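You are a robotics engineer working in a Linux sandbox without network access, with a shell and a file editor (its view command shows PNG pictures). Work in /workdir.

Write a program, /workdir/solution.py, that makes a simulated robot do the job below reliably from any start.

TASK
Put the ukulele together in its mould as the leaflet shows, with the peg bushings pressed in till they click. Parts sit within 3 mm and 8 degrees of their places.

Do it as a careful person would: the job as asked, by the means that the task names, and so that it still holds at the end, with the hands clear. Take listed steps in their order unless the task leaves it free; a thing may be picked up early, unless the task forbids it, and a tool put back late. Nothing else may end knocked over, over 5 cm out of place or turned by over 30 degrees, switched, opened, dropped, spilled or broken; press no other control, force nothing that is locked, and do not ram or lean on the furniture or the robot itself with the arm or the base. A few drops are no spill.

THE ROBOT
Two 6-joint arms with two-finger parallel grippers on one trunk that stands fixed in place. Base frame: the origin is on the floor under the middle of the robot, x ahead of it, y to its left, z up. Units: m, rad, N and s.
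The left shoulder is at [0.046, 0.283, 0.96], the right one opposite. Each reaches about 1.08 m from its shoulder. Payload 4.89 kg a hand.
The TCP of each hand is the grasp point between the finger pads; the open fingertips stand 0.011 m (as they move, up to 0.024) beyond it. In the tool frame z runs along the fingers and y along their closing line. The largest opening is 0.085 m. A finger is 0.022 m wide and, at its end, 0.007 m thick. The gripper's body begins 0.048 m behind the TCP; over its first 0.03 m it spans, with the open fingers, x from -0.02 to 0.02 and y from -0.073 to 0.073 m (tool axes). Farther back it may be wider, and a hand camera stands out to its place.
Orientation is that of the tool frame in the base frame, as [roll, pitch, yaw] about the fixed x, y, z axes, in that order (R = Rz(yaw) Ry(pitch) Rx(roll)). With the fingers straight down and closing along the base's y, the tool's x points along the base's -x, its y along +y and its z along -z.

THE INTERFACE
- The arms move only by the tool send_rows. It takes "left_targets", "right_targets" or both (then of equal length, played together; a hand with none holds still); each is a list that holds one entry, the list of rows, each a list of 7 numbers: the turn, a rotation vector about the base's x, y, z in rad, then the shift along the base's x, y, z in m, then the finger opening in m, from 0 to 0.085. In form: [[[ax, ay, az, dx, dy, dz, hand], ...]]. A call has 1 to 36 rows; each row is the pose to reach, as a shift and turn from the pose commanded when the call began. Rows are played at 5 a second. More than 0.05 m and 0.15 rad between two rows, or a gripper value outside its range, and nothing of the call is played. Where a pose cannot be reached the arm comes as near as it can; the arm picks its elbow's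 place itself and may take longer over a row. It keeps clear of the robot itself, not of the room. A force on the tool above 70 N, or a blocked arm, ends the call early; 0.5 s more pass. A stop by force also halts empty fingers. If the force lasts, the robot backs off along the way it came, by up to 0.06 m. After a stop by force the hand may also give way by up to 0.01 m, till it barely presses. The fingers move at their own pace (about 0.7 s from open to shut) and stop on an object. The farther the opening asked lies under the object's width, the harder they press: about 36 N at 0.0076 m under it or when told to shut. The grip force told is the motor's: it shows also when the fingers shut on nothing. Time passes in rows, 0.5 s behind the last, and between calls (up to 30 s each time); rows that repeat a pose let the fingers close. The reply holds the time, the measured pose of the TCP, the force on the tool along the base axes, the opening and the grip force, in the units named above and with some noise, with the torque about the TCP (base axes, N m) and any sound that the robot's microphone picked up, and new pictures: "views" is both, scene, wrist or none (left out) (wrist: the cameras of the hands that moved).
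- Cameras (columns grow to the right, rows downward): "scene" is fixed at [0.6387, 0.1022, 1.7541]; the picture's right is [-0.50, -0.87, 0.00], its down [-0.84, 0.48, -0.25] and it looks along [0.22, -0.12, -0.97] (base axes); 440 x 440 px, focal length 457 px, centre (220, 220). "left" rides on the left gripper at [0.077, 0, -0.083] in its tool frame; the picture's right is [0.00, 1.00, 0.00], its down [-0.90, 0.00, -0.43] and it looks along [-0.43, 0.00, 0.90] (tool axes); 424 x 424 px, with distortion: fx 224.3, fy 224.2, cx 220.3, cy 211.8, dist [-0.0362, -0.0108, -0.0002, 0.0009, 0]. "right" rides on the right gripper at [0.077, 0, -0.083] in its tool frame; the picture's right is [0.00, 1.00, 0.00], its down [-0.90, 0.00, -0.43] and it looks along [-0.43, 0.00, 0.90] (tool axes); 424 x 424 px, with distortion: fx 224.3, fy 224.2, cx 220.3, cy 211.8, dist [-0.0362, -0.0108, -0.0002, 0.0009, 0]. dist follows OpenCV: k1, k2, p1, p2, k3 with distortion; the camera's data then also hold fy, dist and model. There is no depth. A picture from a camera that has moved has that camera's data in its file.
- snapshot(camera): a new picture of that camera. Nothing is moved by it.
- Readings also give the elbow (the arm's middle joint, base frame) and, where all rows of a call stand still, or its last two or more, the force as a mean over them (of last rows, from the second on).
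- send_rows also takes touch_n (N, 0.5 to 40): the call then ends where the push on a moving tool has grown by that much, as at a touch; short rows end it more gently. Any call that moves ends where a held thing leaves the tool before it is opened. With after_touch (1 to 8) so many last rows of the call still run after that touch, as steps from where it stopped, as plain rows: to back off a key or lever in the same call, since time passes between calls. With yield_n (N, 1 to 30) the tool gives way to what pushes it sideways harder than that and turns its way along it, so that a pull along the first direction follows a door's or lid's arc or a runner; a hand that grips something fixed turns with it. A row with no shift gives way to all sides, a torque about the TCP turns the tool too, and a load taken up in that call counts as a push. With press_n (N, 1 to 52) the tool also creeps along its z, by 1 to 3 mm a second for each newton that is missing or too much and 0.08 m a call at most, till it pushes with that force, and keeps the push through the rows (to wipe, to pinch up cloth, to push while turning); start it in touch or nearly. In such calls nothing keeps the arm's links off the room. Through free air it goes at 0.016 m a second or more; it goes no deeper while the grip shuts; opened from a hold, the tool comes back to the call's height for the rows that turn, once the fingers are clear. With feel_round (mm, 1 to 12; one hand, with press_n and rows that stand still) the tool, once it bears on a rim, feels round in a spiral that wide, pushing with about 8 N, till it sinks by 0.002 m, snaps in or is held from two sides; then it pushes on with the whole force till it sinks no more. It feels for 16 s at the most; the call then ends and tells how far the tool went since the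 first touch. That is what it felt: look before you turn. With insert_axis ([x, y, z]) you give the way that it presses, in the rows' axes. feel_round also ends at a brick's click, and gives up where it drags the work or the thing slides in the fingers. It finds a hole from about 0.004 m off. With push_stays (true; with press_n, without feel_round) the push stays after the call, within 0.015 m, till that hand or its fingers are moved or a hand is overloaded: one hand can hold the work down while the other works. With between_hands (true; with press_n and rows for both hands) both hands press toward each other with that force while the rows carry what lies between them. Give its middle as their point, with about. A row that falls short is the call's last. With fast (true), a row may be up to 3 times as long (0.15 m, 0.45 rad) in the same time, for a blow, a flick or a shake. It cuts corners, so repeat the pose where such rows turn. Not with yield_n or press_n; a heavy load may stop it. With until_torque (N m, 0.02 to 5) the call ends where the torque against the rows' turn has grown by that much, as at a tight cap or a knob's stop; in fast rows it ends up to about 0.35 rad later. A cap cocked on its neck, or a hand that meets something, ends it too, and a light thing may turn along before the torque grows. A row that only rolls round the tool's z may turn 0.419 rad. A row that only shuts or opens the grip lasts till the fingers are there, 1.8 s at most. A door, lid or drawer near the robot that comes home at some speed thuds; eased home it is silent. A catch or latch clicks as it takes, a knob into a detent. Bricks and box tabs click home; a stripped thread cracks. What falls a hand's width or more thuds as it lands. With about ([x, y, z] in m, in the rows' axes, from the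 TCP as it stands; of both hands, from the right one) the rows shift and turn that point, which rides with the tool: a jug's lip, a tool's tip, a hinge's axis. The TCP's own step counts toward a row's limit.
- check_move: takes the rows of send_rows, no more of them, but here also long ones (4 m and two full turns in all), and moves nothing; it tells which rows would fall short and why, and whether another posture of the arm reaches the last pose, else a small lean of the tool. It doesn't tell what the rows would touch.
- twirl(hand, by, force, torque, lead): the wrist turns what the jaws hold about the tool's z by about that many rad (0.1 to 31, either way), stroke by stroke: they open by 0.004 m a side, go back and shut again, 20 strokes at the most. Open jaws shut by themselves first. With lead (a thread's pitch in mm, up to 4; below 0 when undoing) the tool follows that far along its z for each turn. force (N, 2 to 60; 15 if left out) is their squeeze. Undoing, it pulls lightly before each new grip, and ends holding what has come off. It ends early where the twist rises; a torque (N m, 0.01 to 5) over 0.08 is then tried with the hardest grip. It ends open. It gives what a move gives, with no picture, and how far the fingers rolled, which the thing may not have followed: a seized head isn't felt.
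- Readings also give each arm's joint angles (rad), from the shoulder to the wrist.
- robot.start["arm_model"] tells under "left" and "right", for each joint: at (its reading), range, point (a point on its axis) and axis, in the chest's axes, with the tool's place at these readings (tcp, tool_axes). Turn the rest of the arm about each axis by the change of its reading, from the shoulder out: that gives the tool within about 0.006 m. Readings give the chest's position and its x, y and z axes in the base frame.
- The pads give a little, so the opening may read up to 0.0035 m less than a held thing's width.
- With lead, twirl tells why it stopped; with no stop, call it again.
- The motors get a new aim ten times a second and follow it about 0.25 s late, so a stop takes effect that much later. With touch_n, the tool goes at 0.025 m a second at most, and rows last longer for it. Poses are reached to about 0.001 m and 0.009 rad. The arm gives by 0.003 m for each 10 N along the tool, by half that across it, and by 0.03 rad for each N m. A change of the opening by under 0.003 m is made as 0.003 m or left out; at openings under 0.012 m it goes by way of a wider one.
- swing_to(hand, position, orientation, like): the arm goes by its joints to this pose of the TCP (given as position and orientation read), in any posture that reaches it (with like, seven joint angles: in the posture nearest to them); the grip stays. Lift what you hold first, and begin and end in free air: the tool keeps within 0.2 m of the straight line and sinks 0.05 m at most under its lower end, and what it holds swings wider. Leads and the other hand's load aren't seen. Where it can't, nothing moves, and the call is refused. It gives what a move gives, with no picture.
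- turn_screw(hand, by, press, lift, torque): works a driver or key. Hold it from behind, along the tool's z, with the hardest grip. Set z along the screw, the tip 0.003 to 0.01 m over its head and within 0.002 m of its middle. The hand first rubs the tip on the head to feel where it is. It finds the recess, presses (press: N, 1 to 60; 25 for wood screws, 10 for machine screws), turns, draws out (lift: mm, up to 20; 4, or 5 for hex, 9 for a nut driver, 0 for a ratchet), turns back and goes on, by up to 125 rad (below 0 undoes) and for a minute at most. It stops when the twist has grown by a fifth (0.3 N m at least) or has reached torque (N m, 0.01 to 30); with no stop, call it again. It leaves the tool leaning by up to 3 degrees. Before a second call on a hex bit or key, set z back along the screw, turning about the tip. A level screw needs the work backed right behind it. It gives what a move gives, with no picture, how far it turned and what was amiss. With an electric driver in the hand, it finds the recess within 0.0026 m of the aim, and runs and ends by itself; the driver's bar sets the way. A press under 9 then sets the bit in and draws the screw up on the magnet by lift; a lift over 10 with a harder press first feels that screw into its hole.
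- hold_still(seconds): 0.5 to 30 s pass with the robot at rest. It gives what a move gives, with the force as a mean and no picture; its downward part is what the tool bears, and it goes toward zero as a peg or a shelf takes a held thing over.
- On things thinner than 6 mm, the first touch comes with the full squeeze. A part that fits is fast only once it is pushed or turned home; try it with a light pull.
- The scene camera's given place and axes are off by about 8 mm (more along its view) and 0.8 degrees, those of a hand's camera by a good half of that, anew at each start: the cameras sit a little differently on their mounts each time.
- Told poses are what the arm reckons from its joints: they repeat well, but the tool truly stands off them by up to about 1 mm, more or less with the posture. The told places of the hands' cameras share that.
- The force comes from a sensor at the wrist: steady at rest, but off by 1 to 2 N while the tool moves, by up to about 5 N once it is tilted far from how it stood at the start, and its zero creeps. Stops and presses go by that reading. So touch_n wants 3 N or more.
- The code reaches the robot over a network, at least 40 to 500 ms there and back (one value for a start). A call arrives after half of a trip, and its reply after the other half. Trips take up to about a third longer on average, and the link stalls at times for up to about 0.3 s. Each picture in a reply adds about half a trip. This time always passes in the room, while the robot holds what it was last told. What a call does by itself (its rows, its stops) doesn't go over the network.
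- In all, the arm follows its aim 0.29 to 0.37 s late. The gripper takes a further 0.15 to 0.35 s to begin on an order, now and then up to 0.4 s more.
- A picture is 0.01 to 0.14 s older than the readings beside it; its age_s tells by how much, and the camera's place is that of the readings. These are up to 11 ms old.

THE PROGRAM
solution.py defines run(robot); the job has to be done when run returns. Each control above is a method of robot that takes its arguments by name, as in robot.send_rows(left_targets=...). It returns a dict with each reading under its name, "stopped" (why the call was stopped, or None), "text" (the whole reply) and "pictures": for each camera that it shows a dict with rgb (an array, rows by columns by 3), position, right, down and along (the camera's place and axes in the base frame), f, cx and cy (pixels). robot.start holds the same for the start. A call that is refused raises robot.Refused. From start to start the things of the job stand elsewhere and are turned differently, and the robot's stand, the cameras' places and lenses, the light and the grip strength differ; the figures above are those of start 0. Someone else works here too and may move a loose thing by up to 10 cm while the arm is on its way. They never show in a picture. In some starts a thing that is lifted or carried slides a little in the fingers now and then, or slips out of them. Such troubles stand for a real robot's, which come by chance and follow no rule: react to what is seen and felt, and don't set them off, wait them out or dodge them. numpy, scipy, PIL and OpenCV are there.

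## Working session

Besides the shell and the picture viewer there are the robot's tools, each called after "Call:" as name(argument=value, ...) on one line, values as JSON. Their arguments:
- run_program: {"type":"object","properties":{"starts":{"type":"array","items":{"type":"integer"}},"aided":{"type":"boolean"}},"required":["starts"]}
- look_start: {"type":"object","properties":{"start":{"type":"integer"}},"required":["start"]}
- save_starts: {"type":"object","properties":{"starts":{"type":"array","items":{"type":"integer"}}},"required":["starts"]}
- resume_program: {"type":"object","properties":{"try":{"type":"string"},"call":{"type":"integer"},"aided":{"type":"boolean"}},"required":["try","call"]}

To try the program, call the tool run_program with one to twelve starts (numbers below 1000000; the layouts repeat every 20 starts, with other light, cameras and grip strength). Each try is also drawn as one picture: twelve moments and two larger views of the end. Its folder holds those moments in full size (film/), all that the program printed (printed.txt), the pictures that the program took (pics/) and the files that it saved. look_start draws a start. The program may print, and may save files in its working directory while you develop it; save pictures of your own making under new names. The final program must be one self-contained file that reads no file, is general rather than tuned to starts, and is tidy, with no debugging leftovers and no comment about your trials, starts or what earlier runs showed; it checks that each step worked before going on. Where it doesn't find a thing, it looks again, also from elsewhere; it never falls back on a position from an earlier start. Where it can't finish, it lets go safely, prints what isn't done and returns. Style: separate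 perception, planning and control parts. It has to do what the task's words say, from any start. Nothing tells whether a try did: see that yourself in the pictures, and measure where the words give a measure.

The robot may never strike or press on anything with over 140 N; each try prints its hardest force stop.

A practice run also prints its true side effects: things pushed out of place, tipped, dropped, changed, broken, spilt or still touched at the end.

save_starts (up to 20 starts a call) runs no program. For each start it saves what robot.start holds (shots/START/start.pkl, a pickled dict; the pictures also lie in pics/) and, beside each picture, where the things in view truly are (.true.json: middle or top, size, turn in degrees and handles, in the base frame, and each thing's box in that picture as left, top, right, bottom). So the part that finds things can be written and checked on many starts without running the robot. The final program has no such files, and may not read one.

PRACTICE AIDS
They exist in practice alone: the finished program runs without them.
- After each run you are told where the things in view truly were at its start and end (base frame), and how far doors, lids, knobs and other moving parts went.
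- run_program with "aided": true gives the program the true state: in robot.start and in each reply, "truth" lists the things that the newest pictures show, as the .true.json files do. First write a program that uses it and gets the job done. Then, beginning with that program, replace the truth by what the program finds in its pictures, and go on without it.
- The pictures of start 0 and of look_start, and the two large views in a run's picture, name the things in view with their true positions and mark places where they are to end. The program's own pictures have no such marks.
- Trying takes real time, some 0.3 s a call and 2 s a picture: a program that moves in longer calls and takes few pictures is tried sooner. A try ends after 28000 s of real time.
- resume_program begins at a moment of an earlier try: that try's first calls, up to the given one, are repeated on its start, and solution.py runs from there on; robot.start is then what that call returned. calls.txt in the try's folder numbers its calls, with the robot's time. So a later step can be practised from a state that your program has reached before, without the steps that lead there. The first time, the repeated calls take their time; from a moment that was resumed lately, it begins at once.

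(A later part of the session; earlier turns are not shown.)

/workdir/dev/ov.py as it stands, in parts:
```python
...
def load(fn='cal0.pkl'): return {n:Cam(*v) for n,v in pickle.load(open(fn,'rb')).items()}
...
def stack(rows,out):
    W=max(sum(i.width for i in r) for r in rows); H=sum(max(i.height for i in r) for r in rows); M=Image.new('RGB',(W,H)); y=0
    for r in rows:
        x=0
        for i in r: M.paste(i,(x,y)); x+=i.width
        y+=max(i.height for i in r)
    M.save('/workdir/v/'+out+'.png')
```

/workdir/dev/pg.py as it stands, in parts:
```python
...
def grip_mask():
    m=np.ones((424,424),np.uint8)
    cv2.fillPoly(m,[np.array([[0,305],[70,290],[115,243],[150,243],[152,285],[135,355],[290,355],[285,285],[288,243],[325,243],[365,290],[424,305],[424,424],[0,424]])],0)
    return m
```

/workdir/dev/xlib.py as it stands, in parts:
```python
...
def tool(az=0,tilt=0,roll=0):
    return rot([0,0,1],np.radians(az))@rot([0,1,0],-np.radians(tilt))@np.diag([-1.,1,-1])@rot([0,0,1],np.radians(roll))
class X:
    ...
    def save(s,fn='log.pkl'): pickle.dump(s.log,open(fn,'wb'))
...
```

```bash
cd /workdir/dev; python3 - <<'EOF'
import pickle,glob,numpy as np
from scipy.spatial.transform import Rotation as Rot
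np.set_printoptions(suppress=True,linewidth=200,precision=2)
D=pickle.load(open(sorted(glob.glob('../runs/*/D.pkl'))[-1],'rb'))
cp=np.array([d[0] for d in D])*1e3; mp=np.array([d[2] for d in D])*1e3
cr=np.array([Rot.from_matrix(d[1]).as_rotvec() for d in D])*1e3
Rm=Rot.from_matrix([d[1].T@d[3] for d in D[120:160]]).mean().as_matrix()
mr=np.array([Rot.from_matrix(d[3]@Rm.T).as_rotvec() for d in D])*1e3
off=(mp-cp)[40:80].mean(0); mp-=off; print(off)
for a,b in ((0,40),(40,80),(80,120),(120,160)): print(a,(mp-cp)[a:b].std(0),(mr-cr)[a:b].std(0))
print((mp-cp)[161::2].std(0),(mp-cp)[161::2].mean(0))
for k in list(range(0,14))+list(range(161,185,2)): print(cp[k],mp[k],mp[k]+off)
for k in list(range(80,94))+list(range(120,128)): print(cr[k].round(1),mr[k].round(1),np.degrees(Rot.from_matrix(D[k][3]).as_euler('xyz')))
EOF
```

```text
[929.58 150.34 880.56]
0 [0.31 0.27 0.32] [0. 0. 0.]
40 [0.26 0.26 0.31] [0.43 0.69 0.17]
80 [0.15 0.12 0.12] [1.86 2.88 2.84]
120 [0.25 0.28 0.28] [1.86 2.42 2.28]
[0.27 0.26 0.18] [ 0.02 -0.02  0.22]
[ 0.05 -0.05  0.26] [ 0.22  0.16 -0.16] [929.8 150.5 880.4]
[ 0.04 -0.21  0.14] [ 0.22  0.16 -0.16] [929.8 150.5 880.4]
[ 0.52  0.38 -0.28] [ 0.22  0.16 -0.16] [929.8 150.5 880.4]
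[-0.51 -0.25  0.02] [-0.48 -0.74 -0.36] [929.1 149.6 880.2]
[-0.93 -0.09 -0.5 ] [-1.18  0.06 -1.26] [928.4 150.4 879.3]
[-0.29 -0.22 -0.13] [-0.58 -0.34 -0.36] [929.  150.  880.2]
[ 0.16  0.42 -0.05] [ 0.02  0.16 -0.26] [929.6 150.5 880.3]
[ 0.55 -0.27  0.14] [ 0.92 -0.24 -0.26] [930.5 150.1 880.3]
[ 0.36  0.04 -0.3 ] [ 0.82 -0.04 -0.16] [930.4 150.3 880.4]
[-0.37 -0.18  0.09] [ 0.02  0.36 -0.16] [929.6 150.7 880.4]
[-0.4  -0.08 -0.06] [ 0.02  0.26 -0.16] [929.6 150.6 880.4]
[0.22 0.09 0.14] [ 0.02  0.26 -0.16] [929.6 150.6 880.4]
[-0.26 -0.05  0.31] [ 0.02  0.26 -0.16] [929.6 150.6 880.4]
[ 0.6  -0.5   0.61] [ 0.92 -0.24 -0.16] [930.5 150.1 880.4]
[ 0.27  0.88 -0.  ] [ 0.72  0.66 -0.16] [930.3 151.  880.4]
[ 0.05 -0.35 -0.  ] [-0.08 -0.14  0.24] [929.5 150.2 880.8]
[-0.36 -0.17  0.  ] [-0.18 -0.14  0.24] [929.4 150.2 880.8]
[ 0.  -0.4  0. ] [-0.08 -0.04 -0.06] [929.5 150.3 880.5]
[ 0.11 -0.34  0.  ] [ 0.02 -0.14  0.34] [929.6 150.2 880.9]
[-0.94 -0.11  0.  ] [-1.28  0.06  0.04] [928.3 150.4 880.6]
[-0.67  0.18  0.  ] [-0.48  0.66  0.44] [929.1 151.  881. ]
[ 0.23 -0.85 -0.  ] [ 0.22 -1.34  0.24] [929.8 149.  880.8]
[ 0.62  0.15 -0.  ] [0.32 0.16 0.24] [929.9 150.5 880.8]
[ 0.22  0.36 -0.  ] [0.22 0.26 0.14] [929.8 150.6 880.7]
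[-0.15  0.07 -0.  ] [0.32 0.26 0.04] [929.9 150.6 880.6]
[-0.07  0.65 -0.  ] [0.02 0.16 0.14] [929.6 150.5 880.7]
[ 5.2 -1.4  3.4] [ 4.1 -4.8  8.4] [-179.79  -24.81  -29.68]
[-2.   7.   0.8] [-2.9  1.5  6.2] [179.62 -24.69 -29.56]
[-1.5 10.2 -1.3] [ 2.9  9.8 -4.4] [179.68 -24.12 -30.19]
[-4.9  0.8 -0.2] [-2.9  1.6 -2.8] [179.62 -24.69 -30.08]
[ 4.3 -3.7  3.2] [ 2.5 -3.9  5.6] [-179.91  -24.81  -29.79]
[ 3.4 -2.7  0.7] [ 2.5 -3.9  3.6] [-179.91  -24.81  -29.91]
[-3.3  9.4 -2.8] [-1.6 11.2 -1.5] [179.39 -24.18 -29.91]
[-1.8 -4.3 -1.4] [-1.5 -1.5 -1.6] [179.79 -24.81 -30.08]
[-0.   3.1 -2.4] [-1.5 -1.5 -1.6] [179.79 -24.81 -30.08]
[-0.7 -5.7 -3.3] [-1.5 -1.5 -1.6] [179.79 -24.81 -30.08]
[11.   4.2 -3.1] [10.  -0.1 -2.4] [-179.62  -24.41  -30.37]
[-5.3 -3.9 -0.1] [-1.5 -1.5 -1.6] [179.79 -24.81 -30.08]
[ 0.1 -3.  -5.1] [-1.5 -1.5 -1.6] [179.79 -24.81 -30.08]
[ 5.7  1.8 -1.5] [ 4.5  5.3 -2.8] [179.91 -24.29 -30.19]
[-34.4  50.   23.7] [-33.   47.5  23.7] [176.59 -23.2  -27.33]
[ -9.5 -20.5 -24.2] [-10.3 -21.9 -23.2] [179.98 -26.07 -31.4 ]
[  3.1 -16.2 -19.1] [  3.8 -21.  -22.7] [-179.28  -25.61  -31.68]
[20.3  9.1 -9.9] [19.2  8.3 -8.8] [-179.39  -23.72  -30.83]
[ 18.4  34.2 -27.4] [ 18.9  32.9 -24.6] [179.79 -22.52 -31.4 ]
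[-15.1  23.6  18. ] [-12.7  25.3  19.2] [178.36 -23.78 -28.3 ]
[  5.7  29.1 -27.2] [  6.1  31.1 -28. ] [179.16 -22.98 -31.34]
[-37.  -21.7   3.1] [-35.2 -16.9   2. ] [178.42 -26.53 -29.28]
```

```bash
cd /workdir/dev; python3 - <<'EOF'
import pickle,glob,numpy as np
from scipy.spatial.transform import Rotation as Rot
np.set_printoptions(suppress=True,linewidth=200,precision=3)
D=pickle.load(open(sorted(glob.glob('../runs/*/D.pkl'))[-1],'rb'))
mp=np.array([d[2] for d in D])*1e3; cp=np.array([d[0] for d in D])*1e3
def lat(m,s=1.6,st=.02,mn=.5):
    g=np.arange(-s,s,st); K=np.stack(np.meshgrid(g[g>-st/2],g,g,indexing='ij'),-1).reshape(-1,3); K=K[np.linalg.norm(K,axis=1)>mn]
    A=np.concatenate([np.abs(np.exp(2j*np.pi*(K[i:i+50000]@m.T)).mean(1)) for i in range(0,len(K),50000)])
    out=[]
    for i in np.argsort(-A)[:3000]:
        if all(np.linalg.norm(K[i]-o)>.2 for o in out): out.append(K[i]); print(K[i],round(np.linalg.norm(K[i]),3),round(A[i],2))
        if len(out)>4: break
lat(mp[40:80]-mp[0],1.3)
print(D[50][3])
Rm=D[50][3]
mr=np.array([Rot.from_matrix(d[3]@Rm.T).as_rotvec() for d in D])/np.radians(.5)
lat(mr[120:160],1.3)
q=np.degrees(np.array([d[4] for d in D]))
print(q[120:130].round(1))
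EOF
```

```text
[ 0.8  -0.98 -1.22] 1.757 0.54
[ 0.94 -0.84 -0.96] 1.585 0.53
[ 0.   -0.02 -1.  ] 1.0 0.53
[0.   0.02 1.  ] 1.0 0.53
[1.14 0.12 0.2 ] 1.164 0.53
[[ 0.787 -0.502  0.359]
 [-0.455 -0.865 -0.213]
 [ 0.418  0.004 -0.909]]
[ 0.7   0.42 -0.42] 0.918 0.59
[ 0.76 -0.64  0.02] 0.994 0.56
[ 0.24  1.22 -0.8 ] 1.479 0.54
[0.94 0.52 0.4 ] 1.146 0.53
[ 0.64  0.68 -0.94] 1.325 0.52
[[  5.7  54.9   0.   55.3 130.7  78.5 159.8]
 [  5.9  54.    0.   58.9 136.7  79.1 156.7]
 [  6.1  54.    0.   58.5 136.2  79.9 156.6]
 [  6.4  54.6   0.   56.6 133.2  81.  157.5]
 [  6.2  55.    0.   54.9 130.4  80.4 156.5]
 [  6.   54.6   0.   56.5 132.7  79.7 159.3]
 [  6.   54.9   0.   55.3 130.8  79.6 156.4]
 [  5.6  53.9   0.   59.3 137.1  78.1 158.4]
 [  5.7  54.1   0.   58.2 135.5  78.4 156.6]
 [  6.   53.9   0.   59.3 137.4  79.4 158.9]]
```

```bash
cd /workdir/dev; python3 - <<'EOF'
import pickle,glob,numpy as np
from scipy.spatial.transform import Rotation as Rot
np.set_printoptions(suppress=True,linewidth=200,precision=3)
D=pickle.load(open(sorted(glob.glob('../runs/*/D.pkl'))[-1],'rb'))
mp=np.array([d[2] for d in D])*1e3; cp=np.array([d[0] for d in D])*1e3
def saw(c,e,s=1.8,st=.02):
    # correlate error with sawtooth of the command along direction k
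    g=np.arange(-s,s,st); K=np.stack(np.meshgrid(g[g>-st/2],g,g,indexing='ij'),-1).reshape(-1,3); K=K[(np.linalg.norm(K,axis=1)>.4)&(np.linalg.norm(K,axis=1)<s)]
    e=e-e.mean(0)
    A=np.concatenate([np.abs((np.exp(2j*np.pi*(k@c.T))*((k/np.linalg.norm(k,axis=1)[:,None])@e.T)).mean(1)) for k in np.array_split(K,100)])
    out=[]
    for i in np.argsort(-A)[:20000]:
        if all(np.linalg.norm(K[i]-o)>.3 for o in out): out.append(K[i]); print(K[i],round(np.linalg.norm(K[i]),3),round(A[i],3))
        if len(out)>4: break
idx=np.r_[0:80,160:220]
saw(cp[idx],(mp-cp)[idx])
cr=np.array([Rot.from_matrix(d[1]).as_rotvec() for d in D])/np.radians(.5)
Rm=Rot.from_matrix([d[1].T@d[3] for d in D[120:160]]).mean().as_matrix()
mr=np.array([Rot.from_matrix(d[3]@Rm.T).as_rotvec() for d in D])/np.radians(.5)
print(); saw(cr[80:160],(mr-cr)[80:160])
print(Rot.from_matrix(Rm).as_rotvec())
EOF
```

```text
[ 0.06 -0.04  0.98] 0.983 0.125
[ 0.04 -0.22  0.56] 0.603 0.121
[ 0.    0.06 -1.18] 1.182 0.119
[ 0.18  0.04 -0.36] 0.404 0.118
[ 0.08 -0.02  1.38] 1.382 0.117

[ 0.5   0.4  -0.48] 0.8 0.117
[ 0.68  0.56 -0.66] 1.101 0.111
[0.64 0.68 0.  ] 0.934 0.106
[ 0.52  0.44 -0.18] 0.705 0.105
[0.5  1.   0.14] 1.127 0.099
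[ 2.862 -0.768  0.625]
```

```bash
cd /workdir/dev; python3 - <<'EOF'
import pickle,glob,numpy as np
from scipy.spatial.transform import Rotation as Rot
np.set_printoptions(suppress=True,linewidth=200,precision=2)
D=pickle.load(open(sorted(glob.glob('../runs/*/D.pkl'))[-1],'rb'))
mp=np.array([d[2] for d in D])*1e3; cp=np.array([d[0] for d in D])*1e3
from PIL import Image,ImageDraw
im=Image.new('RGB',(1200,600),'white'); d=ImageDraw.Draw(im)
o=np.array([929.58,150.34,880.56])
for k,(idx,col) in enumerate(((np.r_[0:40],'red'),(np.r_[161:220:2],'blue'),(np.r_[160:220:2],'green'))):
    for i in idx:
        m=(mp[i]-o)*170+300; c=cp[i]*170+300
        d.line([c[0],c[1],m[0],m[1]],fill=col); d.ellipse([m[0]-3,m[1]-3,m[0]+3,m[1]+3],fill=col)
cr=np.array([Rot.from_matrix(d_[1]).as_rotvec() for d_ in D])*1e3
Rm=Rot.from_matrix([d_[1].T@d_[3] for d_ in D[120:160]]).mean().as_matrix()
mr=np.array([Rot.from_matrix(d_[3]@Rm.T).as_rotvec() for d_ in D])*1e3
for i in range(80,120):
    m=mr[i]*20+[900,300,0]; c=cr[i]*20+[900,300,0]
    d.line([c[0],c[1],m[0],m[1]],fill='black'); d.ellipse([m[0]-3,m[1]-3,m[0]+3,m[1]+3],fill='black')
im.save('../v/a.png')
print(np.unique(mr[80:120].round(0),axis=0,return_counts=True))
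print(np.diff(mp[:40],axis=0))
EOF
```

```text
(array([[-14.,  -3.,   4.],
       [ -9.,  -5.,  -2.],
       [ -8.,   4.,   5.],
       [ -6.,   3.,   3.],
       [ -5.,   1.,  -3.],
       [ -5.,   1.,  -1.],
       [ -3.,  -3.,   3.],
       [ -3.,   2.,  -3.],
       [ -3.,   2.,   6.],
       [ -2.,  -2., -11.],
       [ -2.,  -2.,  -5.],
       [ -2.,  -2.,  -3.],
       [ -2.,  -2.,  -2.],
       [ -2.,  11.,  -1.],
       [ -1.,  -4.,   4.],
       [ -0.,  -5.,  -2.],
       [  0.,  -4.,  -4.],
       [  0.,  -4.,   6.],
       [  0.,  -2.,   4.],
       [  1.,   7.,   8.],
       [  3.,  -4.,   4.],
       [  3.,  -4.,   6.],
       [  3.,  10.,  -4.],
       [  4., -10.,   4.],
       [  4.,  -5.,   8.],
       [  5.,   5.,  -3.],
       [  7.,   4.,   4.],
       [  8.,   1.,  -1.],
       [  9.,   3.,  -1.],
       [ 10.,  -0.,  -2.]]), array([1, 1, 1, 1, 1, 1, 1, 1, 1, 1, 1, 1, 5, 1, 1, 5, 1, 1, 1, 1, 1, 1, 1, 1, 1, 1, 1, 3, 1, 1]))
[[ 0.   0.   0. ]
 [ 0.   0.   0. ]
 [-0.7 -0.9 -0.2]
 [-0.7  0.8 -0.9]
 [ 0.6 -0.4  0.9]
 [ 0.6  0.5  0.1]
 [ 0.9 -0.4  0. ]
 [-0.1  0.2  0.1]
 [-0.8  0.4  0. ]
 [ 0.  -0.1  0. ]
 [ 0.   0.   0. ]
 [ 0.   0.   0. ]
 [ 0.9 -0.5  0. ]
 [ 0.   0.   0. ]
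 [-1.1  0.8  0.8]
 [ 1.  -0.3 -0.6]
 [-1.1 -0.1  0.1]
 [ 0.   0.   0. ]
 [ 0.8 -0.4 -0.2]
 [ 0.   0.   0. ]
 [-0.9  0.4  0.1]
 [ 0.6  0.8 -0.1]
 [-0.6 -0.9  0.1]
 [ 0.4 -0.4  0.8]
 [-0.4  0.4 -1.1]
 [ 0.5  0.9  0.2]
 [-0.5 -0.6  0.2]
 [ 0.   0.   0. ]
 [ 0.5 -0.9  0.6]
 [ 0.   1.3 -1.1]
 [-0.6 -0.6  0.2]
 [ 0.   0.   0. ]
 [ 0.   0.   0. ]
 [ 0.   0.   0. ]
 [ 0.   0.   0. ]
 [ 0.   0.   0. ]
 [ 0.   0.   0. ]
 [ 0.8 -0.6  1.1]
 [-0.4  1.2 -0.2]]
```

View /workdir/v/a.png

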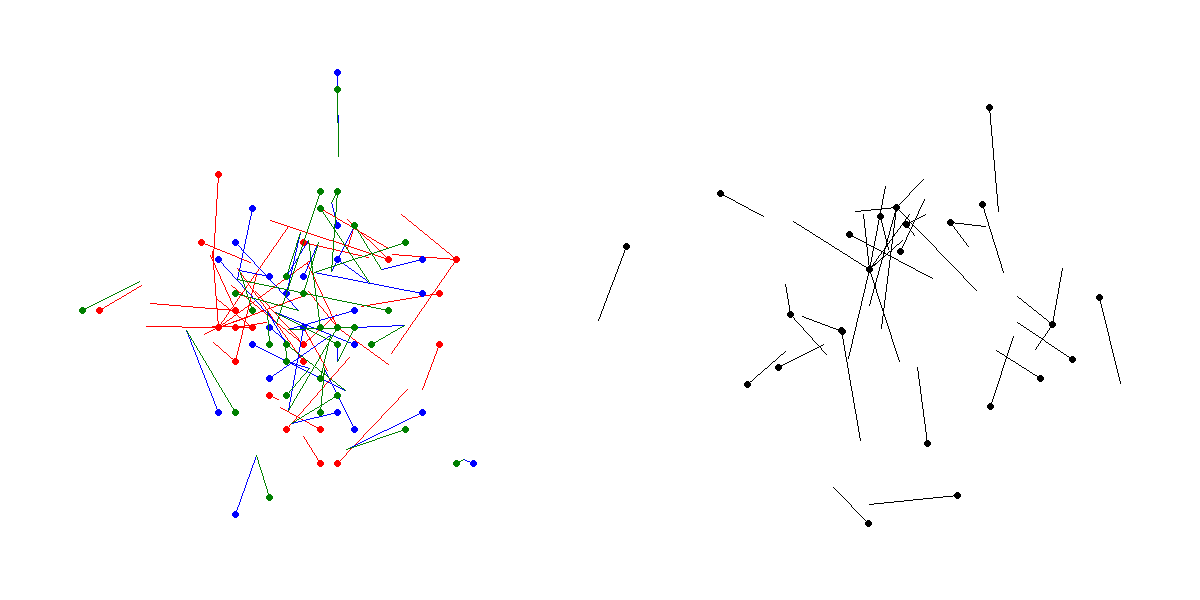

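```bash
cd /workdir/dev; python3 - <<'EOF'
import pickle,glob,numpy as np
from scipy.spatial.transform import Rotation as Rot
np.set_printoptions(suppress=True,linewidth=200,precision=2)
D=pickle.load(open(sorted(glob.glob('../runs/*/D.pkl'))[-1],'rb'))
mp=np.array([d[2] for d in D])*1e3; cp=np.array([d[0] for d in D])*1e3
dm=np.diff(mp,axis=0); dc=np.diff(cp,axis=0)
def scan(d):
    best=[]
    for a in np.arange(-90,90,.5):
        for s in np.arange(.6,1.5,.02):
            k=np.array([np.cos(np.radians(a)),np.sin(np.radians(a)),0])/s
            best.append((np.cos(2*np.pi*d@k).mean(),a,s))
    best.sort(reverse=True); out=[]
    for b in best:
        if all(abs(b[1]-o[1])>15 for o in out): out.append(b)
    print(np.array(out[:3]).tolist())
scan(dm[:39][np.linalg.norm(dm[:39],axis=1)>.4]); scan(dm[40:79]); scan(dm[161:219:2])
print(np.cos(2*np.pi*dm[40:79,2]).mean())
print(np.c_[dc[160:180],dm[160:180]])
print(np.c_[dc[40:52],dm[40:52]])
EOF
```

```text
[[0.5806112010962018, -37.5, 0.9400000000000003], [0.48941944024740514, 58.0, 1.0000000000000004], [0.32047709733110913, -73.5, 0.6]]
[[0.47082676065480017, 4.0, 0.7400000000000001], [0.41059438838687673, -20.0, 0.66], [0.3484654646995172, -56.0, 1.2200000000000006]]
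[[0.7058301580352887, -45.5, 1.0200000000000005], [0.547388628068442, 47.0, 1.1000000000000005], [0.44835891757789476, 31.5, 1.0200000000000005]]
0.3356453831730357
[[ 0.    0.   -5.    0.1  -0.1  -5.3 ]
 [-0.23 -1.23  5.   -0.6  -0.5   5.2 ]
 [ 0.    0.   -5.   -0.2  -0.3  -4.8 ]
 [-0.4   0.18  5.   -0.2   0.2   5.2 ]
 [ 0.    0.   -5.    0.1  -0.2  -5.2 ]
 [ 0.36 -0.22  5.    0.1   0.    4.9 ]
 [ 0.    0.   -5.    0.    0.1  -5.2 ]
 [ 0.11  0.06  5.    0.1   0.    5.5 ]
 [ 0.    0.   -5.    0.   -0.1  -5.1 ]
 [-1.05  0.23  5.   -1.3   0.2   5.2 ]
 [ 0.    0.   -5.    0.    0.   -5.5 ]
 [ 0.27  0.29  5.    0.9   0.6   5.5 ]
 [ 0.    0.   -5.   -0.1   0.   -5.1 ]
 [ 0.9  -1.03  5.    0.7  -1.9   4.8 ]
 [ 0.    0.   -5.    0.   -0.1  -5.  ]
 [ 0.39  0.99  5.    0.2   1.6   5.1 ]
 [ 0.    0.   -5.   -0.1  -0.1  -5.1 ]
 [-0.4   0.21  5.    0.    0.    5.  ]
 [ 0.    0.   -5.   -0.1   0.1  -5.1 ]
 [-0.37 -0.29  5.    0.    0.    5.2 ]]
[[ -8.86  -3.92  -3.38  -8.6   -4.    -3.1 ]
 [  0.02   1.57   0.8   -0.1    1.4   -0.1 ]
 [  1.57  -5.21   3.35   1.8   -4.8    3.9 ]
 [  5.55   9.46  -1.13   5.3    8.9   -1.  ]
 [  2.73   0.32   4.66   3.     0.5    4.1 ]
 [-13.63  -0.69  -3.24 -13.5   -0.3   -2.8 ]
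 [ 11.16  -3.43   0.17  10.7   -3.7    0.2 ]
 [ -0.42  -2.92  -9.14   0.1   -3.1   -9.2 ]
 [ -1.71  -1.78  11.93  -1.7   -1.5   11.9 ]
 [ -0.72   3.55  -7.72  -1.     3.4   -7.1 ]
 [ -0.89  -0.38  -2.54  -0.3   -0.4   -3.  ]
 [  3.25  -0.38   1.2    2.2   -0.4    1.  ]]
```

```bash
cd /workdir/dev
mkdir -p src && cat > src/a_base.py <<'EOF'
"""Assembles the soprano ukulele in its mould, in the order of the leaflet.

The file has five parts: geometry, the kit's drawings, perception, planning and control.
Lengths are in metres and angles in radians, except in the drawings, which are in millimetres.
"""
from dataclasses import dataclass, field

import cv2
import numpy as np
from scipy.interpolate import CubicSpline
from scipy.spatial.transform import Rotation

# ======================================================================================
# Geometry
# ======================================================================================

MM = 1e-3
DEG = np.pi / 180
X, Y, Z = np.eye(3)


def unit(v):
    v = np.asarray(v, float)
    return v / np.maximum(np.linalg.norm(v, axis=-1, keepdims=True), 1e-12)


def turn(vector):
    """The rotation matrix of a rotation vector."""
    return Rotation.from_rotvec(np.asarray(vector, float)).as_matrix()


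def turn_vector(matrix):
    return Rotation.from_matrix(matrix).as_rotvec()


def wrap(angle, period=2 * np.pi):
    return (angle + period / 2) % period - period / 2


def heading(angle):
    return np.array([np.cos(angle), np.sin(angle), 0.0])


def bearing(vector):
    return float(np.arctan2(vector[1], vector[0]))


class Pose:
    """A rigid placement: position p and rotation matrix R."""

    def __init__(self, p=(0, 0, 0), R=None):
        self.p = np.array(p, float)
        self.R = np.eye(3) if R is None else np.array(R, float)

    @staticmethod
    def level(p, yaw):
        return Pose(p, turn(Z * yaw))

    def __matmul__(self, other):
        return Pose(self.p + self.R @ other.p, self.R @ other.R)

    def __call__(self, points):
        return np.asarray(points) @ self.R.T + self.p

    @property
    def inv(self):
        return Pose(-self.p @ self.R, self.R.T)

    @property
    def yaw(self):
        return bearing(self.R[:, 0])

    @property
    def tilt(self):
        return float(np.arccos(np.clip(self.R[2, 2], -1, 1)))

    def shifted(self, step):
        return Pose(self.p + step, self.R)

    def nudged(self, twist):
        """This pose shifted along and turned about its own axes."""
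        return self @ Pose(twist[:3], turn(twist[3:]))


EOF
cat > src/c_edges.py <<'EOF'
@dataclass
class Edges:
    """Sample points on the outlines that a part shows, in the part's own frame."""
    point: np.ndarray
    tangent: np.ndarray
    outward: np.ndarray
    tint: np.ndarray

    @staticmethod
    def join(parts):
        return Edges(*(np.concatenate([getattr(e, name) for e in parts])
                       for name in ("point", "tangent", "outward", "tint")))

    def only(self, chosen):
        return Edges(self.point[chosen], self.tangent[chosen], self.outward[chosen],
                     self.tint[chosen])


# How the inside of an outline differs from its outside, as weights on log red, green, blue.
LIGHTER = np.array([0.35, 0.45, 0.2])
DARKER = -LIGHTER
REDDER = np.array([1.0, -1.0, 0.0])
WARMER = np.array([0.7, 0.0, -0.7])
EITHER = np.zeros(3)


class Outline:
    """A level line through corners (mm), with the inside on its left.

    With a depth it is the top of a wall. Where that wall faces the camera, 'facing' says
    whether its "top" edge, its "foot" or "none" of them is to be matched.
    """

    def __init__(self, corners, z, tint, closed=True, depth=0.0, facing="top", pitch=2.0,
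                 margin=0.8):
        corners = np.asarray(corners, float)
        ends = np.roll(corners, -1, 0)
        points, tangents = [], []
        for a, b in list(zip(corners, ends))[:None if closed else -1]:
            length = np.linalg.norm(b - a)
            count = max(1, round((length - 2 * margin) / pitch))
            at = margin + (np.arange(count) + 0.5) / count * (length - 2 * margin)
            points.append(a + np.outer(at / length, b - a))
            tangents.append(np.tile(unit(b - a), (count, 1)))
        points, tangents = np.concatenate(points), np.concatenate(tangents)
        tangents = np.c_[tangents, np.zeros(len(points))]
        self.edges = Edges(np.c_[points, np.full(len(points), z)] * MM, tangents,
                           np.cross(tangents, Z), np.tile(tint, (len(points), 1)))
        self.depth, self.facing = depth * MM, facing

    def __call__(self, eye):
        e = self.edges
        if self.facing == "top":
            return e
        faces = np.sum((eye - e.point) * e.outward, 1) > 0
        if self.facing == "none":
            return e.only(~faces)
        return Edges(e.point - np.outer(faces, Z * self.depth), e.tangent, e.outward, e.tint)


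def ring(x, y, diameter, z, tint, count=14, **wall):
    angles = np.arange(count) * 2 * np.pi / count
    radius = diameter / 2 / np.cos(np.pi / count)
    corners = np.c_[x + radius * np.cos(angles), y + radius * np.sin(angles)]
    return Outline(corners, z, tint, pitch=99, margin=0, **wall)


def box(x, y, length, width, z, tint, **wall):
    corners = np.array([(-1, -1), (1, -1), (1, 1), (-1, 1)]) * (length / 2, width / 2) + (x, y)
    return Outline(corners, z, tint, **wall)


def both_sides(corners, z, tint, **wall):
    """An open line on the side of negative y, and its mirror image."""
    corners = np.asarray(corners, float)
    return [Outline(c, z, tint, closed=False, **wall) for c in (corners, corners[::-1] * (1, -1))]


class Shape:
    """The outlines by which a part is recognised."""

    def __init__(self, *outlines):
        self.outlines = outlines

    def __call__(self, eye):
        return Edges.join([outline(eye) for outline in self.outlines])


EOF
cat > src/e_picture.py <<'EOF'
# ======================================================================================
# Perception
# ======================================================================================

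class Picture:
    """A picture with its lens and the pose of its camera (x right, y down, z ahead)."""

    def __init__(self, data, camera, tool=None, opening=None):
        self.camera, self.tool, self.opening = camera, tool, opening
        self.rgb = np.asarray(data["rgb"], np.float32)
        self.log = np.log(cv2.GaussianBlur(self.rgb, (0, 0), 0.6) + 12)
        self.focal = np.array([data["f"], data.get("fy", data["f"])])
        self.centre = np.array([data["cx"], data["cy"]])
        self.distortion = np.array(data.get("dist", np.zeros(5)), float)
        self.clear = np.ones(self.rgb.shape[:2], np.uint8)

    def pixels(self, points):
        """Where points, given in the camera's frame, show in the picture."""
        depth = np.maximum(points[..., 2], 5 * MM)
        x, y = points[..., 0] / depth, points[..., 1] / depth
        k1, k2, p1, p2, k3 = self.distortion
        r = np.minimum(x * x + y * y, 3.0)
        gain = 1 + r * (k1 + r * (k2 + r * k3))
        bent = np.stack([x * gain + 2 * p1 * x * y + p2 * (r + 2 * x * x),
                         y * gain + p1 * (r + 2 * y * y) + 2 * p2 * x * y], -1)
        return bent * self.focal + self.centre

    def project(self, points):
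        return self.pixels(self.camera.inv(points))

    def sample(self, image, pixels, how=cv2.INTER_LINEAR):
        grid = np.asarray(pixels, np.float32).reshape(len(pixels), -1, 2)
        values = cv2.remap(image, grid, None, how)
        return values.reshape(pixels.shape[:-1] + image.shape[2:])

    def shows(self, pixels):
        size = np.array(self.clear.shape[::-1])
        inside = np.all((pixels > 4) & (pixels < size - 5), -1)
        return inside & (self.sample(self.clear, pixels, cv2.INTER_NEAREST) > 0)

    def normals(self, edges, placed):
        """The pixels of the edges of a part (placed in the camera's frame) and their normals."""
        at = self.pixels(placed(edges.point))
        along = self.pixels(placed(edges.point + edges.tangent * 0.2 * MM)) - at
        out = self.pixels(placed(edges.point + edges.outward * 0.2 * MM)) - at
        normal = unit(along[:, ::-1] * (1, -1))
        return at, normal * np.where(np.sum(normal * out, 1) < 0, -1, 1)[:, None]

    def find_edges(self, at, normal, tint, span):
        """Looks along each normal for a step of the right tint.

        Returns how far out each step lies, in pixels, and a weight that is 0 where none is.
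        """
        offsets = np.arange(-span - 1.5, span + 1.6, 0.5)
        line = at[:, None] + offsets[None, :, None] * normal[:, None]
        side = normal[:, None, ::-1] * (0.7, -0.7)
        colour = sum(self.sample(self.rgb, line + k * side, cv2.INTER_CUBIC) for k in (-1, 0, 1)) / 3
        log = np.log(np.maximum(colour, 0) + 12)
        change = log[:, :-4] - log[:, 4:]
        right_way = np.einsum("nkc,nc->nk", change, tint)
        right_way += ~tint.any(1)[:, None] * np.abs(change).mean(2)
        slope = np.linalg.norm(colour[:, :-4] + colour[:, 1:-3] - colour[:, 3:-1] - colour[:, 4:], axis=2)
        offsets = offsets[2:-2]
        peak = (slope[:, 1:-1] >= slope[:, :-2]) & (slope[:, 1:-1] > slope[:, 2:])
        merit = np.sqrt(np.maximum(right_way[:, 1:-1], 0)) * peak
        merit *= np.exp(-0.5 * (offsets[1:-1] / (0.8 * span)) ** 2)
        best = np.argmax(merit, 1) + 1
        rows = np.arange(len(at))
        low, mid, high = (slope[rows, best + k] for k in (-1, 0, 1))
        between = 0.25 * (low - high) / np.minimum(low - 2 * mid + high, -1e-6)
        weight = np.clip((right_way[rows, best] - 0.04) / 0.12, 0, 1) * peak[rows, best - 1]
        return offsets[best] + np.clip(between, -0.25, 0.25), weight


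@dataclass
class Fit:
    """What a fit found: its values, the share of edges matched and how sure the values are."""
    values: np.ndarray
    match: float
    seen: int
    spread: np.ndarray


def fit_edges(views, prior, spans=(5, 3, 2, 1.5, 1.5), start=None):
    """Finds the values that lay model edges on the edges in pictures.

    Each view is (picture, shape, place), where place(values) is the pose of the shape in
    that camera's frame. The values are expected near 0, give or take 'prior'.
    """
    prior = np.asarray(prior, float)
    values = np.zeros(len(prior)) if start is None else np.array(start, float)
    free = np.flatnonzero(prior > 0)
    spread = prior.copy()
    for span in spans:
        slopes, offsets, weights = [np.zeros((0, len(free)))], [np.zeros(0)], [np.zeros(0)]
        for picture, shape, place in views:
            placed = place(values)
            edges = shape(placed.inv.p)
            edges = edges.only(picture.shows(picture.pixels(placed(edges.point))))
            if not len(edges.point):
                continue
            at, normal = picture.normals(edges, placed)
            offset, weight = picture.find_edges(at, normal, edges.tint, span)
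            steps = np.eye(len(prior))[free] * 1e-5
            moved = [picture.pixels(place(values + step)(edges.point)) - at for step in steps]
            slopes.append(np.einsum("pnk,nk->np", np.reshape(moved, (-1, len(at), 2)), normal) / 1e-5)
            offsets.append(offset)
            weights.append(weight)
        slope, offset, weight = map(np.concatenate, (slopes, offsets, weights))
        step = np.zeros(len(free))
        for softness in (1.0, 0.5, 0.3, 0.25, 0.25):
            miss = offset - slope @ step
            trust = weight / (1 + (miss / (softness * span)) ** 2) ** 2 / EDGE_NOISE ** 2
            normal_matrix = slope.T @ (slope * trust[:, None]) + np.diag(prior[free] ** -2)
            step = np.linalg.solve(normal_matrix,
                                   slope.T @ (trust * offset) - values[free] / prior[free] ** 2)
        values[free] += step
        spread[free] = np.sqrt(np.diag(np.linalg.inv(normal_matrix)))
    matched = (np.abs(offset - slope @ step) < 0.8) & (weight > 0.2)
    return Fit(values, float(matched.sum() / max(len(matched), 1)), len(matched), spread)


EDGE_NOISE = 0.5

EOF
cat > tk.py <<'EOF'
# dev toolkit
import sys,os,pickle,glob
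for f in ('a_base','c_edges','e_picture'): exec(open(f'/workdir/dev/src/{f}.py').read())
from PIL import Image,ImageDraw
np.set_printoptions(suppress=True,linewidth=200,precision=2)
def told(pic):
    u,_,v=np.linalg.svd(np.array([pic['right'],pic['down'],pic['along']]).T); return Pose(pic['position'],u@v)
def overlay(pic,items,scale=4,pad=15,size=None,gamma=.8):
    """items: (shape, placed in camera frame)"""
    A=[]
    for shape,placed in items:
        e=shape(placed.inv.p); e=e.only(pic.shows(pic.pixels(placed(e.point))))
        if len(e.point)==0: continue
        at,n=pic.normals(e,placed); off,w=pic.find_edges(at,n,e.tint,1.5); A.append((at,(abs(off)<.8)&(w>.2)))
    at=np.concatenate([a for a,_ in A]) if A else np.array([[0,0],[423,423.]]); ok=np.concatenate([a for _,a in A]) if A else np.zeros(2,bool)
    lo=np.maximum(at.min(0)-pad,0).astype(int); hi=np.minimum(at.max(0)+pad,pic.rgb.shape[0]).astype(int)
    if size: scale=size/(hi-lo).max()
    im=Image.fromarray((255*(pic.rgb/255)**gamma).astype(np.uint8)).crop((*lo,*hi)); im=im.resize((int(im.width*scale),int(im.height*scale)),Image.BICUBIC); d=ImageDraw.Draw(im)
    for p,o in zip((at-lo+.5)*scale,ok): d.ellipse([p[0]-1,p[1]-1,p[0]+1,p[1]+1],fill=(0,255,255) if o else (255,0,255))
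    return im
def tile(ims,out,W=1320,names=None):
    x=y=h=0; pos=[]
    for i in ims:
        if x+i.width>W and x>0: x=0;y+=h;h=0
        pos.append((x,y)); x+=i.width; h=max(h,i.height)
    M=Image.new('RGB',(W,y+h))
    for k,(i,p) in enumerate(zip(ims,pos)):
        M.paste(i,p)
        if names: ImageDraw.Draw(M).text((p[0]+2,p[1]+2),str(names[k]),fill=(255,255,0))
    M.save(f'/workdir/v/{out}.png')
EOF
cat > g1.py <<'EOF'
from tk import *
from pg import grip_mask
from scipy.optimize import least_squares
L=pickle.load(open('../runs/004_start0/log.pkl','rb')); cal=pickle.load(open('cal1.pkl','rb'))
P={}
for e in L:
    p=Picture(e['pic'],Pose(cal[e['name']][1],cal[e['name']][2]),Pose(*e['pose'])); p.clear=grip_mask(); p.hand=e['hand']; p.told=told(e['pic']); P[e['name']]=p
print(np.mean([(p.tool.inv@p.told).p for p in P.values()],0)*1e3, np.round(np.mean([(p.tool.inv@p.told).R for p in P.values()],0),4).tolist())
def spl(knots,n):
    k=np.array(knots,float); t=np.r_[0,np.cumsum(np.linalg.norm(np.diff(k,axis=0),axis=1))]
    return CubicSpline(t,k)(np.linspace(0,t[-1],n))
D=dict(nz=37.,nl=17.,nw=7.,nu1=-223.,nu2=-260.,nv=15.,nL=74.,nW=60.,nc=-240.,
 bz=64.5,blk=23.,n1=42.,n2=179.,nn=7.8,tail=227.,
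 hz=49.5,hd=8.6,h1=-223.5,h2=-260.5,hv=15.,kz=53.,w0=22.4,w1=18.3,
 sz=14.5,su=82.,sd=43.,pu=163.5,pd=5.3,pv=7.,
 fz=16.5,f0=18.5,f1=23.6,fd=5.,
 gz=8.5,gp=5.,gpd=5.2,gd=0.5,gdd=3.6,gs=-5.,gsw=3.6,gsl=50.8)
def shapes(d):
    g=type('g',(),d)
    nest=Shape(*[box(u,v,g.nl,g.nw,g.nz,DARKER,pitch=2) for u in(g.nu1,g.nu2) for v in(-g.nv,g.nv)],box(g.nc,0,g.nL,g.nW,g.nz,LIGHTER,pitch=5,margin=4))
    body=Shape(Outline([(g.blk,-45),(g.blk,45)],g.bz,LIGHTER,closed=False,pitch=4),Outline([(g.tail,35),(g.tail,-35)],g.bz,LIGHTER,closed=False,pitch=4),
       *sum([both_sides([(u-g.nn/2,-w),(u-g.nn/2,-w+4)],g.bz,LIGHTER,pitch=1,margin=.5)+both_sides([(u+g.nn/2,-w+4),(u+g.nn/2,-w)],g.bz,LIGHTER,pitch=1,margin=.5) for u,w in((g.n1,60.5),(g.n2,78.5))],[]))
    neck=Shape(*[ring(u,v,g.hd,g.hz,DARKER) for u in(g.h1,g.h2) for v in(-g.hv,g.hv)],*both_sides([(-140,-(g.w1+(g.w0-g.w1)*50/190)),(0,-g.w0),(0,-8)],g.kz,REDDER,facing='none',pitch=4))
    sb=Shape(ring(g.su,0,g.sd,g.sz,DARKER,count=40),*[ring(g.pu,k*g.pv,g.pd,g.sz,DARKER) for k in(-3,-1,1,3)],*both_sides([(0,-10),(0.3,-22)],g.sz,LIGHTER))
    fb=Shape(Outline([(-114.5,-g.f0),(114.5,-g.f1),(114.5,g.f1),(-114.5,g.f0)],g.fz,REDDER,facing='none',pitch=4),*[ring(u,0,g.fd,g.fz,LIGHTER) for u in(d['d1'],d['d2'],d['d3'],d['d4'])])
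    br=Shape(box(0,0,24,70,g.gz,DARKER,facing='none',margin=3),*[ring(g.gp,k*7,g.gpd,g.gz,DARKER) for k in(-3,-1,1,3)],*[ring(g.gd,k*30,g.gdd,g.gz,DARKER) for k in(-1,1)])
    return dict(nest=nest,body=body,neck=neck,sb=sb,fb=fb,br=br)
D.update(d1=-36.,d2=-7.,d3=31.,d4=81.5)
pose=dict(mould=[.96,-.005,-90],neck=[.885,.0545,-90],sb=[.7575,.3595,-90],fb=[.7012,-.131,-90],br=[.6995,.0487,20])
use=dict(nest='nest0 nest1 nest3 head2 rest2',body='body2b body2c body1 body3 body2 body0 block2 block3 block0',neck='head0 head2 sb2 heel0 heel1 heel2 heel3 nest1 nest3 block0',sb='sb0 sb2 neckside',fb='fret0 fret2 bush0 bush3',br='pegs0 bridge0 heel1')
own=dict(nest='mould',body='mould',neck='neck',sb='sb',fb='fb',br='br')
m0={h:np.mean([np.r_[(p.told.inv@p.camera).p,turn_vector((p.told.inv@p.camera).R)] for p in P.values() if p.hand==h],0) for h in('left','right')}
keys=[k for k in D if k not in('blk',)]; pk=list(pose); names=list(P)
def unpack(v):
    d=dict(D); d.update({k:D[k]+v[i] for i,k in enumerate(keys)}); v=v[len(keys):]
    ps={k:Pose.level([pose[k][0]+v[3*i]*MM,pose[k][1]+v[3*i+1]*MM,.74],pose[k][2]*DEG+v[3*i+2]*5*MM) for i,k in enumerate(pk)}; v=v[3*len(pk):]
    ms={h:m0[h]+v[6*i:6*i+6]*MM for i,h in enumerate(m0)}; v=v[12:]
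    return d,ps,ms,{n:P[n].told.nudged(ms[P[n].hand]).nudged(v[6*i:6*i+6]*MM) for i,n in enumerate(names)}
N=len(keys)+3*len(pk)+12+6*len(names); v=np.zeros(N)
sig=np.r_[np.full(len(keys)+3*len(pk)+12,5.),np.tile([.15]*3+[.5]*3,len(names))]
for span in (4,3,2,1.5,1.5):
    d,ps,ms,cams=unpack(v); S=shapes(d); obs=[]
    for k in S:
        for n in use[k].split():
            pl=cams[n].inv@ps[own[k]]; e=S[k](pl.inv.p); sel=P[n].shows(P[n].pixels(pl(e.point)))
            if not sel.any(): continue
            at,nm=P[n].normals(e.only(sel),pl); off,w=P[n].find_edges(at,nm,e.only(sel).tint,span); obs.append((k,n,pl.inv.p,e,sel,at+nm*off[:,None],nm,w))
    def res(v):
        d,ps,ms,cams=unpack(v); S=shapes(d); out=[]
        for k,n,eye,e,sel,t,nm,w in obs:
            pt=S[k](eye).point
            if len(pt)!=len(sel): pt=e.point
            out.append(np.sum((P[n].pixels((cams[n].inv@ps[own[k]])(pt[sel]))-t)*nm,1))
        return np.concatenate(out)
    w=np.concatenate([o[-1] for o in obs]); r0=res(v); J=np.array([(res(v+np.eye(N)[i]*1e-4)-r0)/1e-4 for i in range(N)]).T; dv=np.zeros(N)
    for it in range(8):
        r=r0+J@dv; t=w/(1+(r/(.3*span))**2)**2/.4**2; H=J.T@(J*t[:,None])+np.diag(sig**-2); dv=-np.linalg.solve(H,J.T@(t*r0)+v/sig**2)
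    v+=dv; print(span,np.median(abs(r[w>.5])))
d,ps,ms,cams=unpack(v); sd=np.sqrt(np.diag(np.linalg.inv(H)))
print(' '.join(f'{k}={d[k]:.2f}({sd[i]:.2f})' for i,k in enumerate(keys)))
print({k:(p.p[:2]*1e3,round(p.yaw/DEG,2)) for k,p in ps.items()}); print({h:m*1e3 for h,m in ms.items()},sd[len(keys)+15:][:12]); print(v[-6*len(names):].reshape(-1,6).std(0))
pickle.dump({n:(e['pic'],cams[n].p,cams[n].R) for n,e in zip(names,L)},open('cal2.pkl','wb')); pickle.dump((ps,ms),open('g1.pkl','wb'))
EOF
time python3 g1.py
```

```text
[ 76.88  -0.08 -83.42] [[0.0003, -0.9026, -0.4305], [1.0, 0.0003, 0.0], [0.0001, -0.4305, 0.9026]]
4 0.09541026430358357
3 0.08783411310218626
2 0.08444307015852882
1.5 0.08388579415572509
1.5 0.08315507007513256
nz=38.22(0.31) nl=16.70(0.07) nw=7.20(0.04) nu1=-224.13(0.12) nu2=-261.04(0.12) nv=14.98(0.02) nL=77.15(0.10) nW=60.24(0.08) nc=-242.56(0.11) bz=65.87(0.26) n1=42.40(0.05) n2=178.05(0.14) nn=7.67(0.06) tail=226.73(0.18) hz=49.85(0.31) hd=8.61(0.04) h1=-223.85(0.16) h2=-260.86(0.18) hv=15.00(0.03) kz=53.01(0.31) w0=22.54(0.05) w1=18.03(0.07) sz=15.38(0.37) su=82.17(0.16) sd=43.60(0.09) pu=163.64(0.26) pd=5.21(0.05) pv=7.01(0.02) fz=18.29(0.35) f0=17.87(0.06) f1=23.59(0.05) fd=4.51(0.03) gz=9.77(0.31) gp=5.44(0.05) gpd=5.24(0.04) gd=-0.05(0.06) gdd=3.61(0.06) gs=-5.00(5.00) gsw=3.60(5.00) gsl=50.80(5.00) d1=-35.72(0.10) d2=-6.68(0.09) d3=31.07(0.08) d4=81.17(0.07)
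{'mould': (array([959.97,  -5.39]), -90.05), 'neck': (array([884.99,  54.87]), -90.05), 'sb': (array([757.09, 359.96]), -89.97), 'fb': (array([ 700.76, -130.87]), -90.03), 'br': (array([699.36,  48.94]), 20.32)}
{'left': array([ 1.13, -1.39, -7.81,  0.95,  1.03,  0.42]), 'right': array([ 1.49,  1.02, -5.87, -7.76, -2.74, -4.25])} [0.1  0.17 0.26 0.61 0.48 0.44 0.13 0.19 0.33 0.72 0.59 0.8 ]
[0.05 0.08 0.07 0.17 0.11 0.08]
real	0m23.059s
user	0m23.389s
sys	0m0.413s
```

```bash
cd /workdir/dev; python3 - <<'EOF'
s=open('g1.py').read()
s=s.replace("D.update(d1","D.update(ff=0.,kk=0.,ccx=0.,ccy=0.,d1")
s=s.replace("    return d,ps,ms,{n","""    for p in P.values():
        p.focal=np.array([224.3,224.2])*(1+d['ff']*1e-3); p.distortion[0]=-0.0362+d['kk']*1e-3; p.centre=np.array([220.3+d['ccx']*.2,211.8+d['ccy']*.2])
    return d,ps,ms,{n""")
s=s[:s.index('pickle.dump({n')]
open('g1b.py','w').write(s)
EOF
python3 g1b.py | tail -4; python3 - <<'EOF'
import pickle
for k in range(0,20,3):
    s=pickle.load(open(f'/workdir/shots/{k}/start.pkl','rb'))
    print([(p['f'],p['cx'],p['cy'],list(p.get('dist',[]))) for p in s['pictures'].values()][:2])
EOF
```

```text
nz=38.13(0.32) nl=16.69(0.07) nw=7.20(0.04) nu1=-224.11(0.12) nu2=-261.02(0.12) nv=14.98(0.02) nL=77.13(0.10) nW=60.22(0.08) nc=-242.54(0.12) bz=65.80(0.28) n1=42.40(0.05) n2=178.04(0.14) nn=7.68(0.06) tail=226.70(0.18) hz=49.81(0.33) hd=8.61(0.04) h1=-223.89(0.17) h2=-260.89(0.18) hv=14.99(0.03) kz=52.87(0.32) w0=22.54(0.05) w1=18.03(0.07) sz=15.30(0.38) su=82.14(0.16) sd=43.60(0.09) pu=163.58(0.27) pd=5.22(0.05) pv=7.01(0.02) fz=18.16(0.37) f0=17.91(0.06) f1=23.58(0.05) fd=4.52(0.03) gz=9.61(0.33) gp=5.43(0.05) gpd=5.24(0.04) gd=-0.06(0.06) gdd=3.61(0.06) gs=-5.00(5.00) gsw=3.60(5.00) gsl=50.80(5.00) ff=0.91(1.35) kk=-0.35(0.39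) ccx=-2.69(1.17) ccy=-2.09(1.53) d1=-35.73(0.10) d2=-6.69(0.09) d3=31.07(0.08) d4=81.17(0.07)
{'mould': (array([959.99,  -5.39]), -90.04), 'neck': (array([885.03,  54.86]), -90.05), 'sb': (array([757.12, 359.89]), -89.98), 'fb': (array([ 700.74, -130.89]), -90.03), 'br': (array([699.39,  48.89]), 20.33)}
{'left': array([ 0.88, -1.61, -7.78,  1.72,  0.13,  0.56]), 'right': array([ 1.24,  0.75, -5.89, -7.3 , -3.61, -4.11])} [0.15 0.22 0.35 1.03 0.61 0.45 0.18 0.24 0.37 1.12 0.67 0.81]
[0.05 0.07 0.06 0.15 0.11 0.06]
[(457.0, 220.0, 220.0, []), (224.3, 220.3, 211.8, [np.float64(-0.0362), np.float64(-0.0108), np.float64(-0.0002), np.float64(0.0009), np.float64(0.0)])]
[(463.0, 220.0, 220.0, []), (224.3, 220.3, 211.8, [np.float64(-0.0362), np.float64(-0.0108), np.float64(-0.0002), np.float64(0.0009), np.float64(0.0)])]
[(470.9, 220.0, 220.0, []), (224.3, 220.3, 211.8, [np.float64(-0.0362), np.float64(-0.0108), np.float64(-0.0002), np.float64(0.0009), np.float64(0.0)])]
[(397.2, 220.0, 220.0, []), (224.3, 220.3, 211.8, [np.float64(-0.0362), np.float64(-0.0108), np.float64(-0.0002), np.float64(0.0009), np.float64(0.0)])]
[(421.9, 220.0, 220.0, []), (224.3, 220.3, 211.8, [np.float64(-0.0362), np.float64(-0.0108), np.float64(-0.0002), np.float64(0.0009), np.float64(0.0)])]
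[(407.0, 220.0, 220.0, []), (224.3, 220.3, 211.8, [np.float64(-0.0362), np.float64(-0.0108), np.float64(-0.0002), np.float64(0.0009), np.float64(0.0)])]
[(478.2, 220.0, 220.0, []), (224.3, 220.3, 211.8, [np.float64(-0.0362), np.float64(-0.0108), np.float64(-0.0002), np.float64(0.0009), np.float64(0.0)])]
```

```bash
cd /workdir/dev; sed -i 's/self.centre = np.array(\[data\["cx"\], data\["cy"\]\])/self.centre = np.array([data["cx"], data["cy"]]) - 0.5/' src/e_picture.py; python3 g1.py | tail -3; cat > f1.py <<'EOF'
from tk import *
ps,ms=pickle.load(open('g1.pkl','rb'))
MOUNT=Pose([.0769,0,-.0834],[[0,-.9026,-.4305],[1,0,0],[0,-.4305,.9026]])
L={e['name']:e for e in pickle.load(open('../runs/004_start0/log.pkl','rb'))}
ims=[]
for n in ('sb2','body2b'):
    e=L[n]; p=Picture(e['pic'],MOUNT.nudged(ms[e['hand']])); w=e['w']; s=6; lo=np.array([20,235]) if n=='sb2' else np.array([215,235])
    im=Image.fromarray((255*(p.rgb/255)**.5).astype(np.uint8)).crop((*lo,lo[0]+200,424)).resize((200*s,189*s),Image.BICUBIC); d=ImageDraw.Draw(im)
    for sg in(-1,1):
        for a,b in [((11,0,11),(11,0,-26.5)),((-11,0,11),(-11,0,-26.5)),((-11,0,11),(11,0,11)),((11,7,11),(11,7,-26.5)),((11,0,11),(11,7,11)),((11,0,-26.5),(-11,0,-26.5))]:
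            Q=np.linspace(a,b,12)*MM; Q[:,1]=sg*(Q[:,1]+w/2)
            for u in (p.project(Q)-lo+.5)*s: d.ellipse([u[0]-1.5,u[1]-1.5,u[0]+1.5,u[1]+1.5],fill='cyan')
    for x in range(0,424,10):
        d.text(((x-lo[0]+.5)*s,0),str(x),fill='red'); d.text((0,(x-lo[1]+.5)*s),str(x),fill='red')
    im.save(f'../v/{"a" if n=="sb2" else "b"}.png')
EOF
python3 f1.py
```

```text
{'mould': (array([959.97,  -5.38]), -90.05), 'neck': (array([885.02,  54.86]), -90.05), 'sb': (array([757.12, 359.9 ]), -89.99), 'fb': (array([ 700.74, -130.88]), -90.04), 'br': (array([699.39,  48.9 ]), 20.32)}
{'left': array([ 0.9 , -1.57, -7.7 ,  2.22,  0.16,  0.59]), 'right': array([ 1.26,  0.79, -5.78, -6.79, -3.55, -4.03])} [0.1  0.17 0.26 0.61 0.48 0.44 0.13 0.19 0.33 0.72 0.59 0.8 ]
[0.05 0.07 0.06 0.15 0.11 0.07]
```

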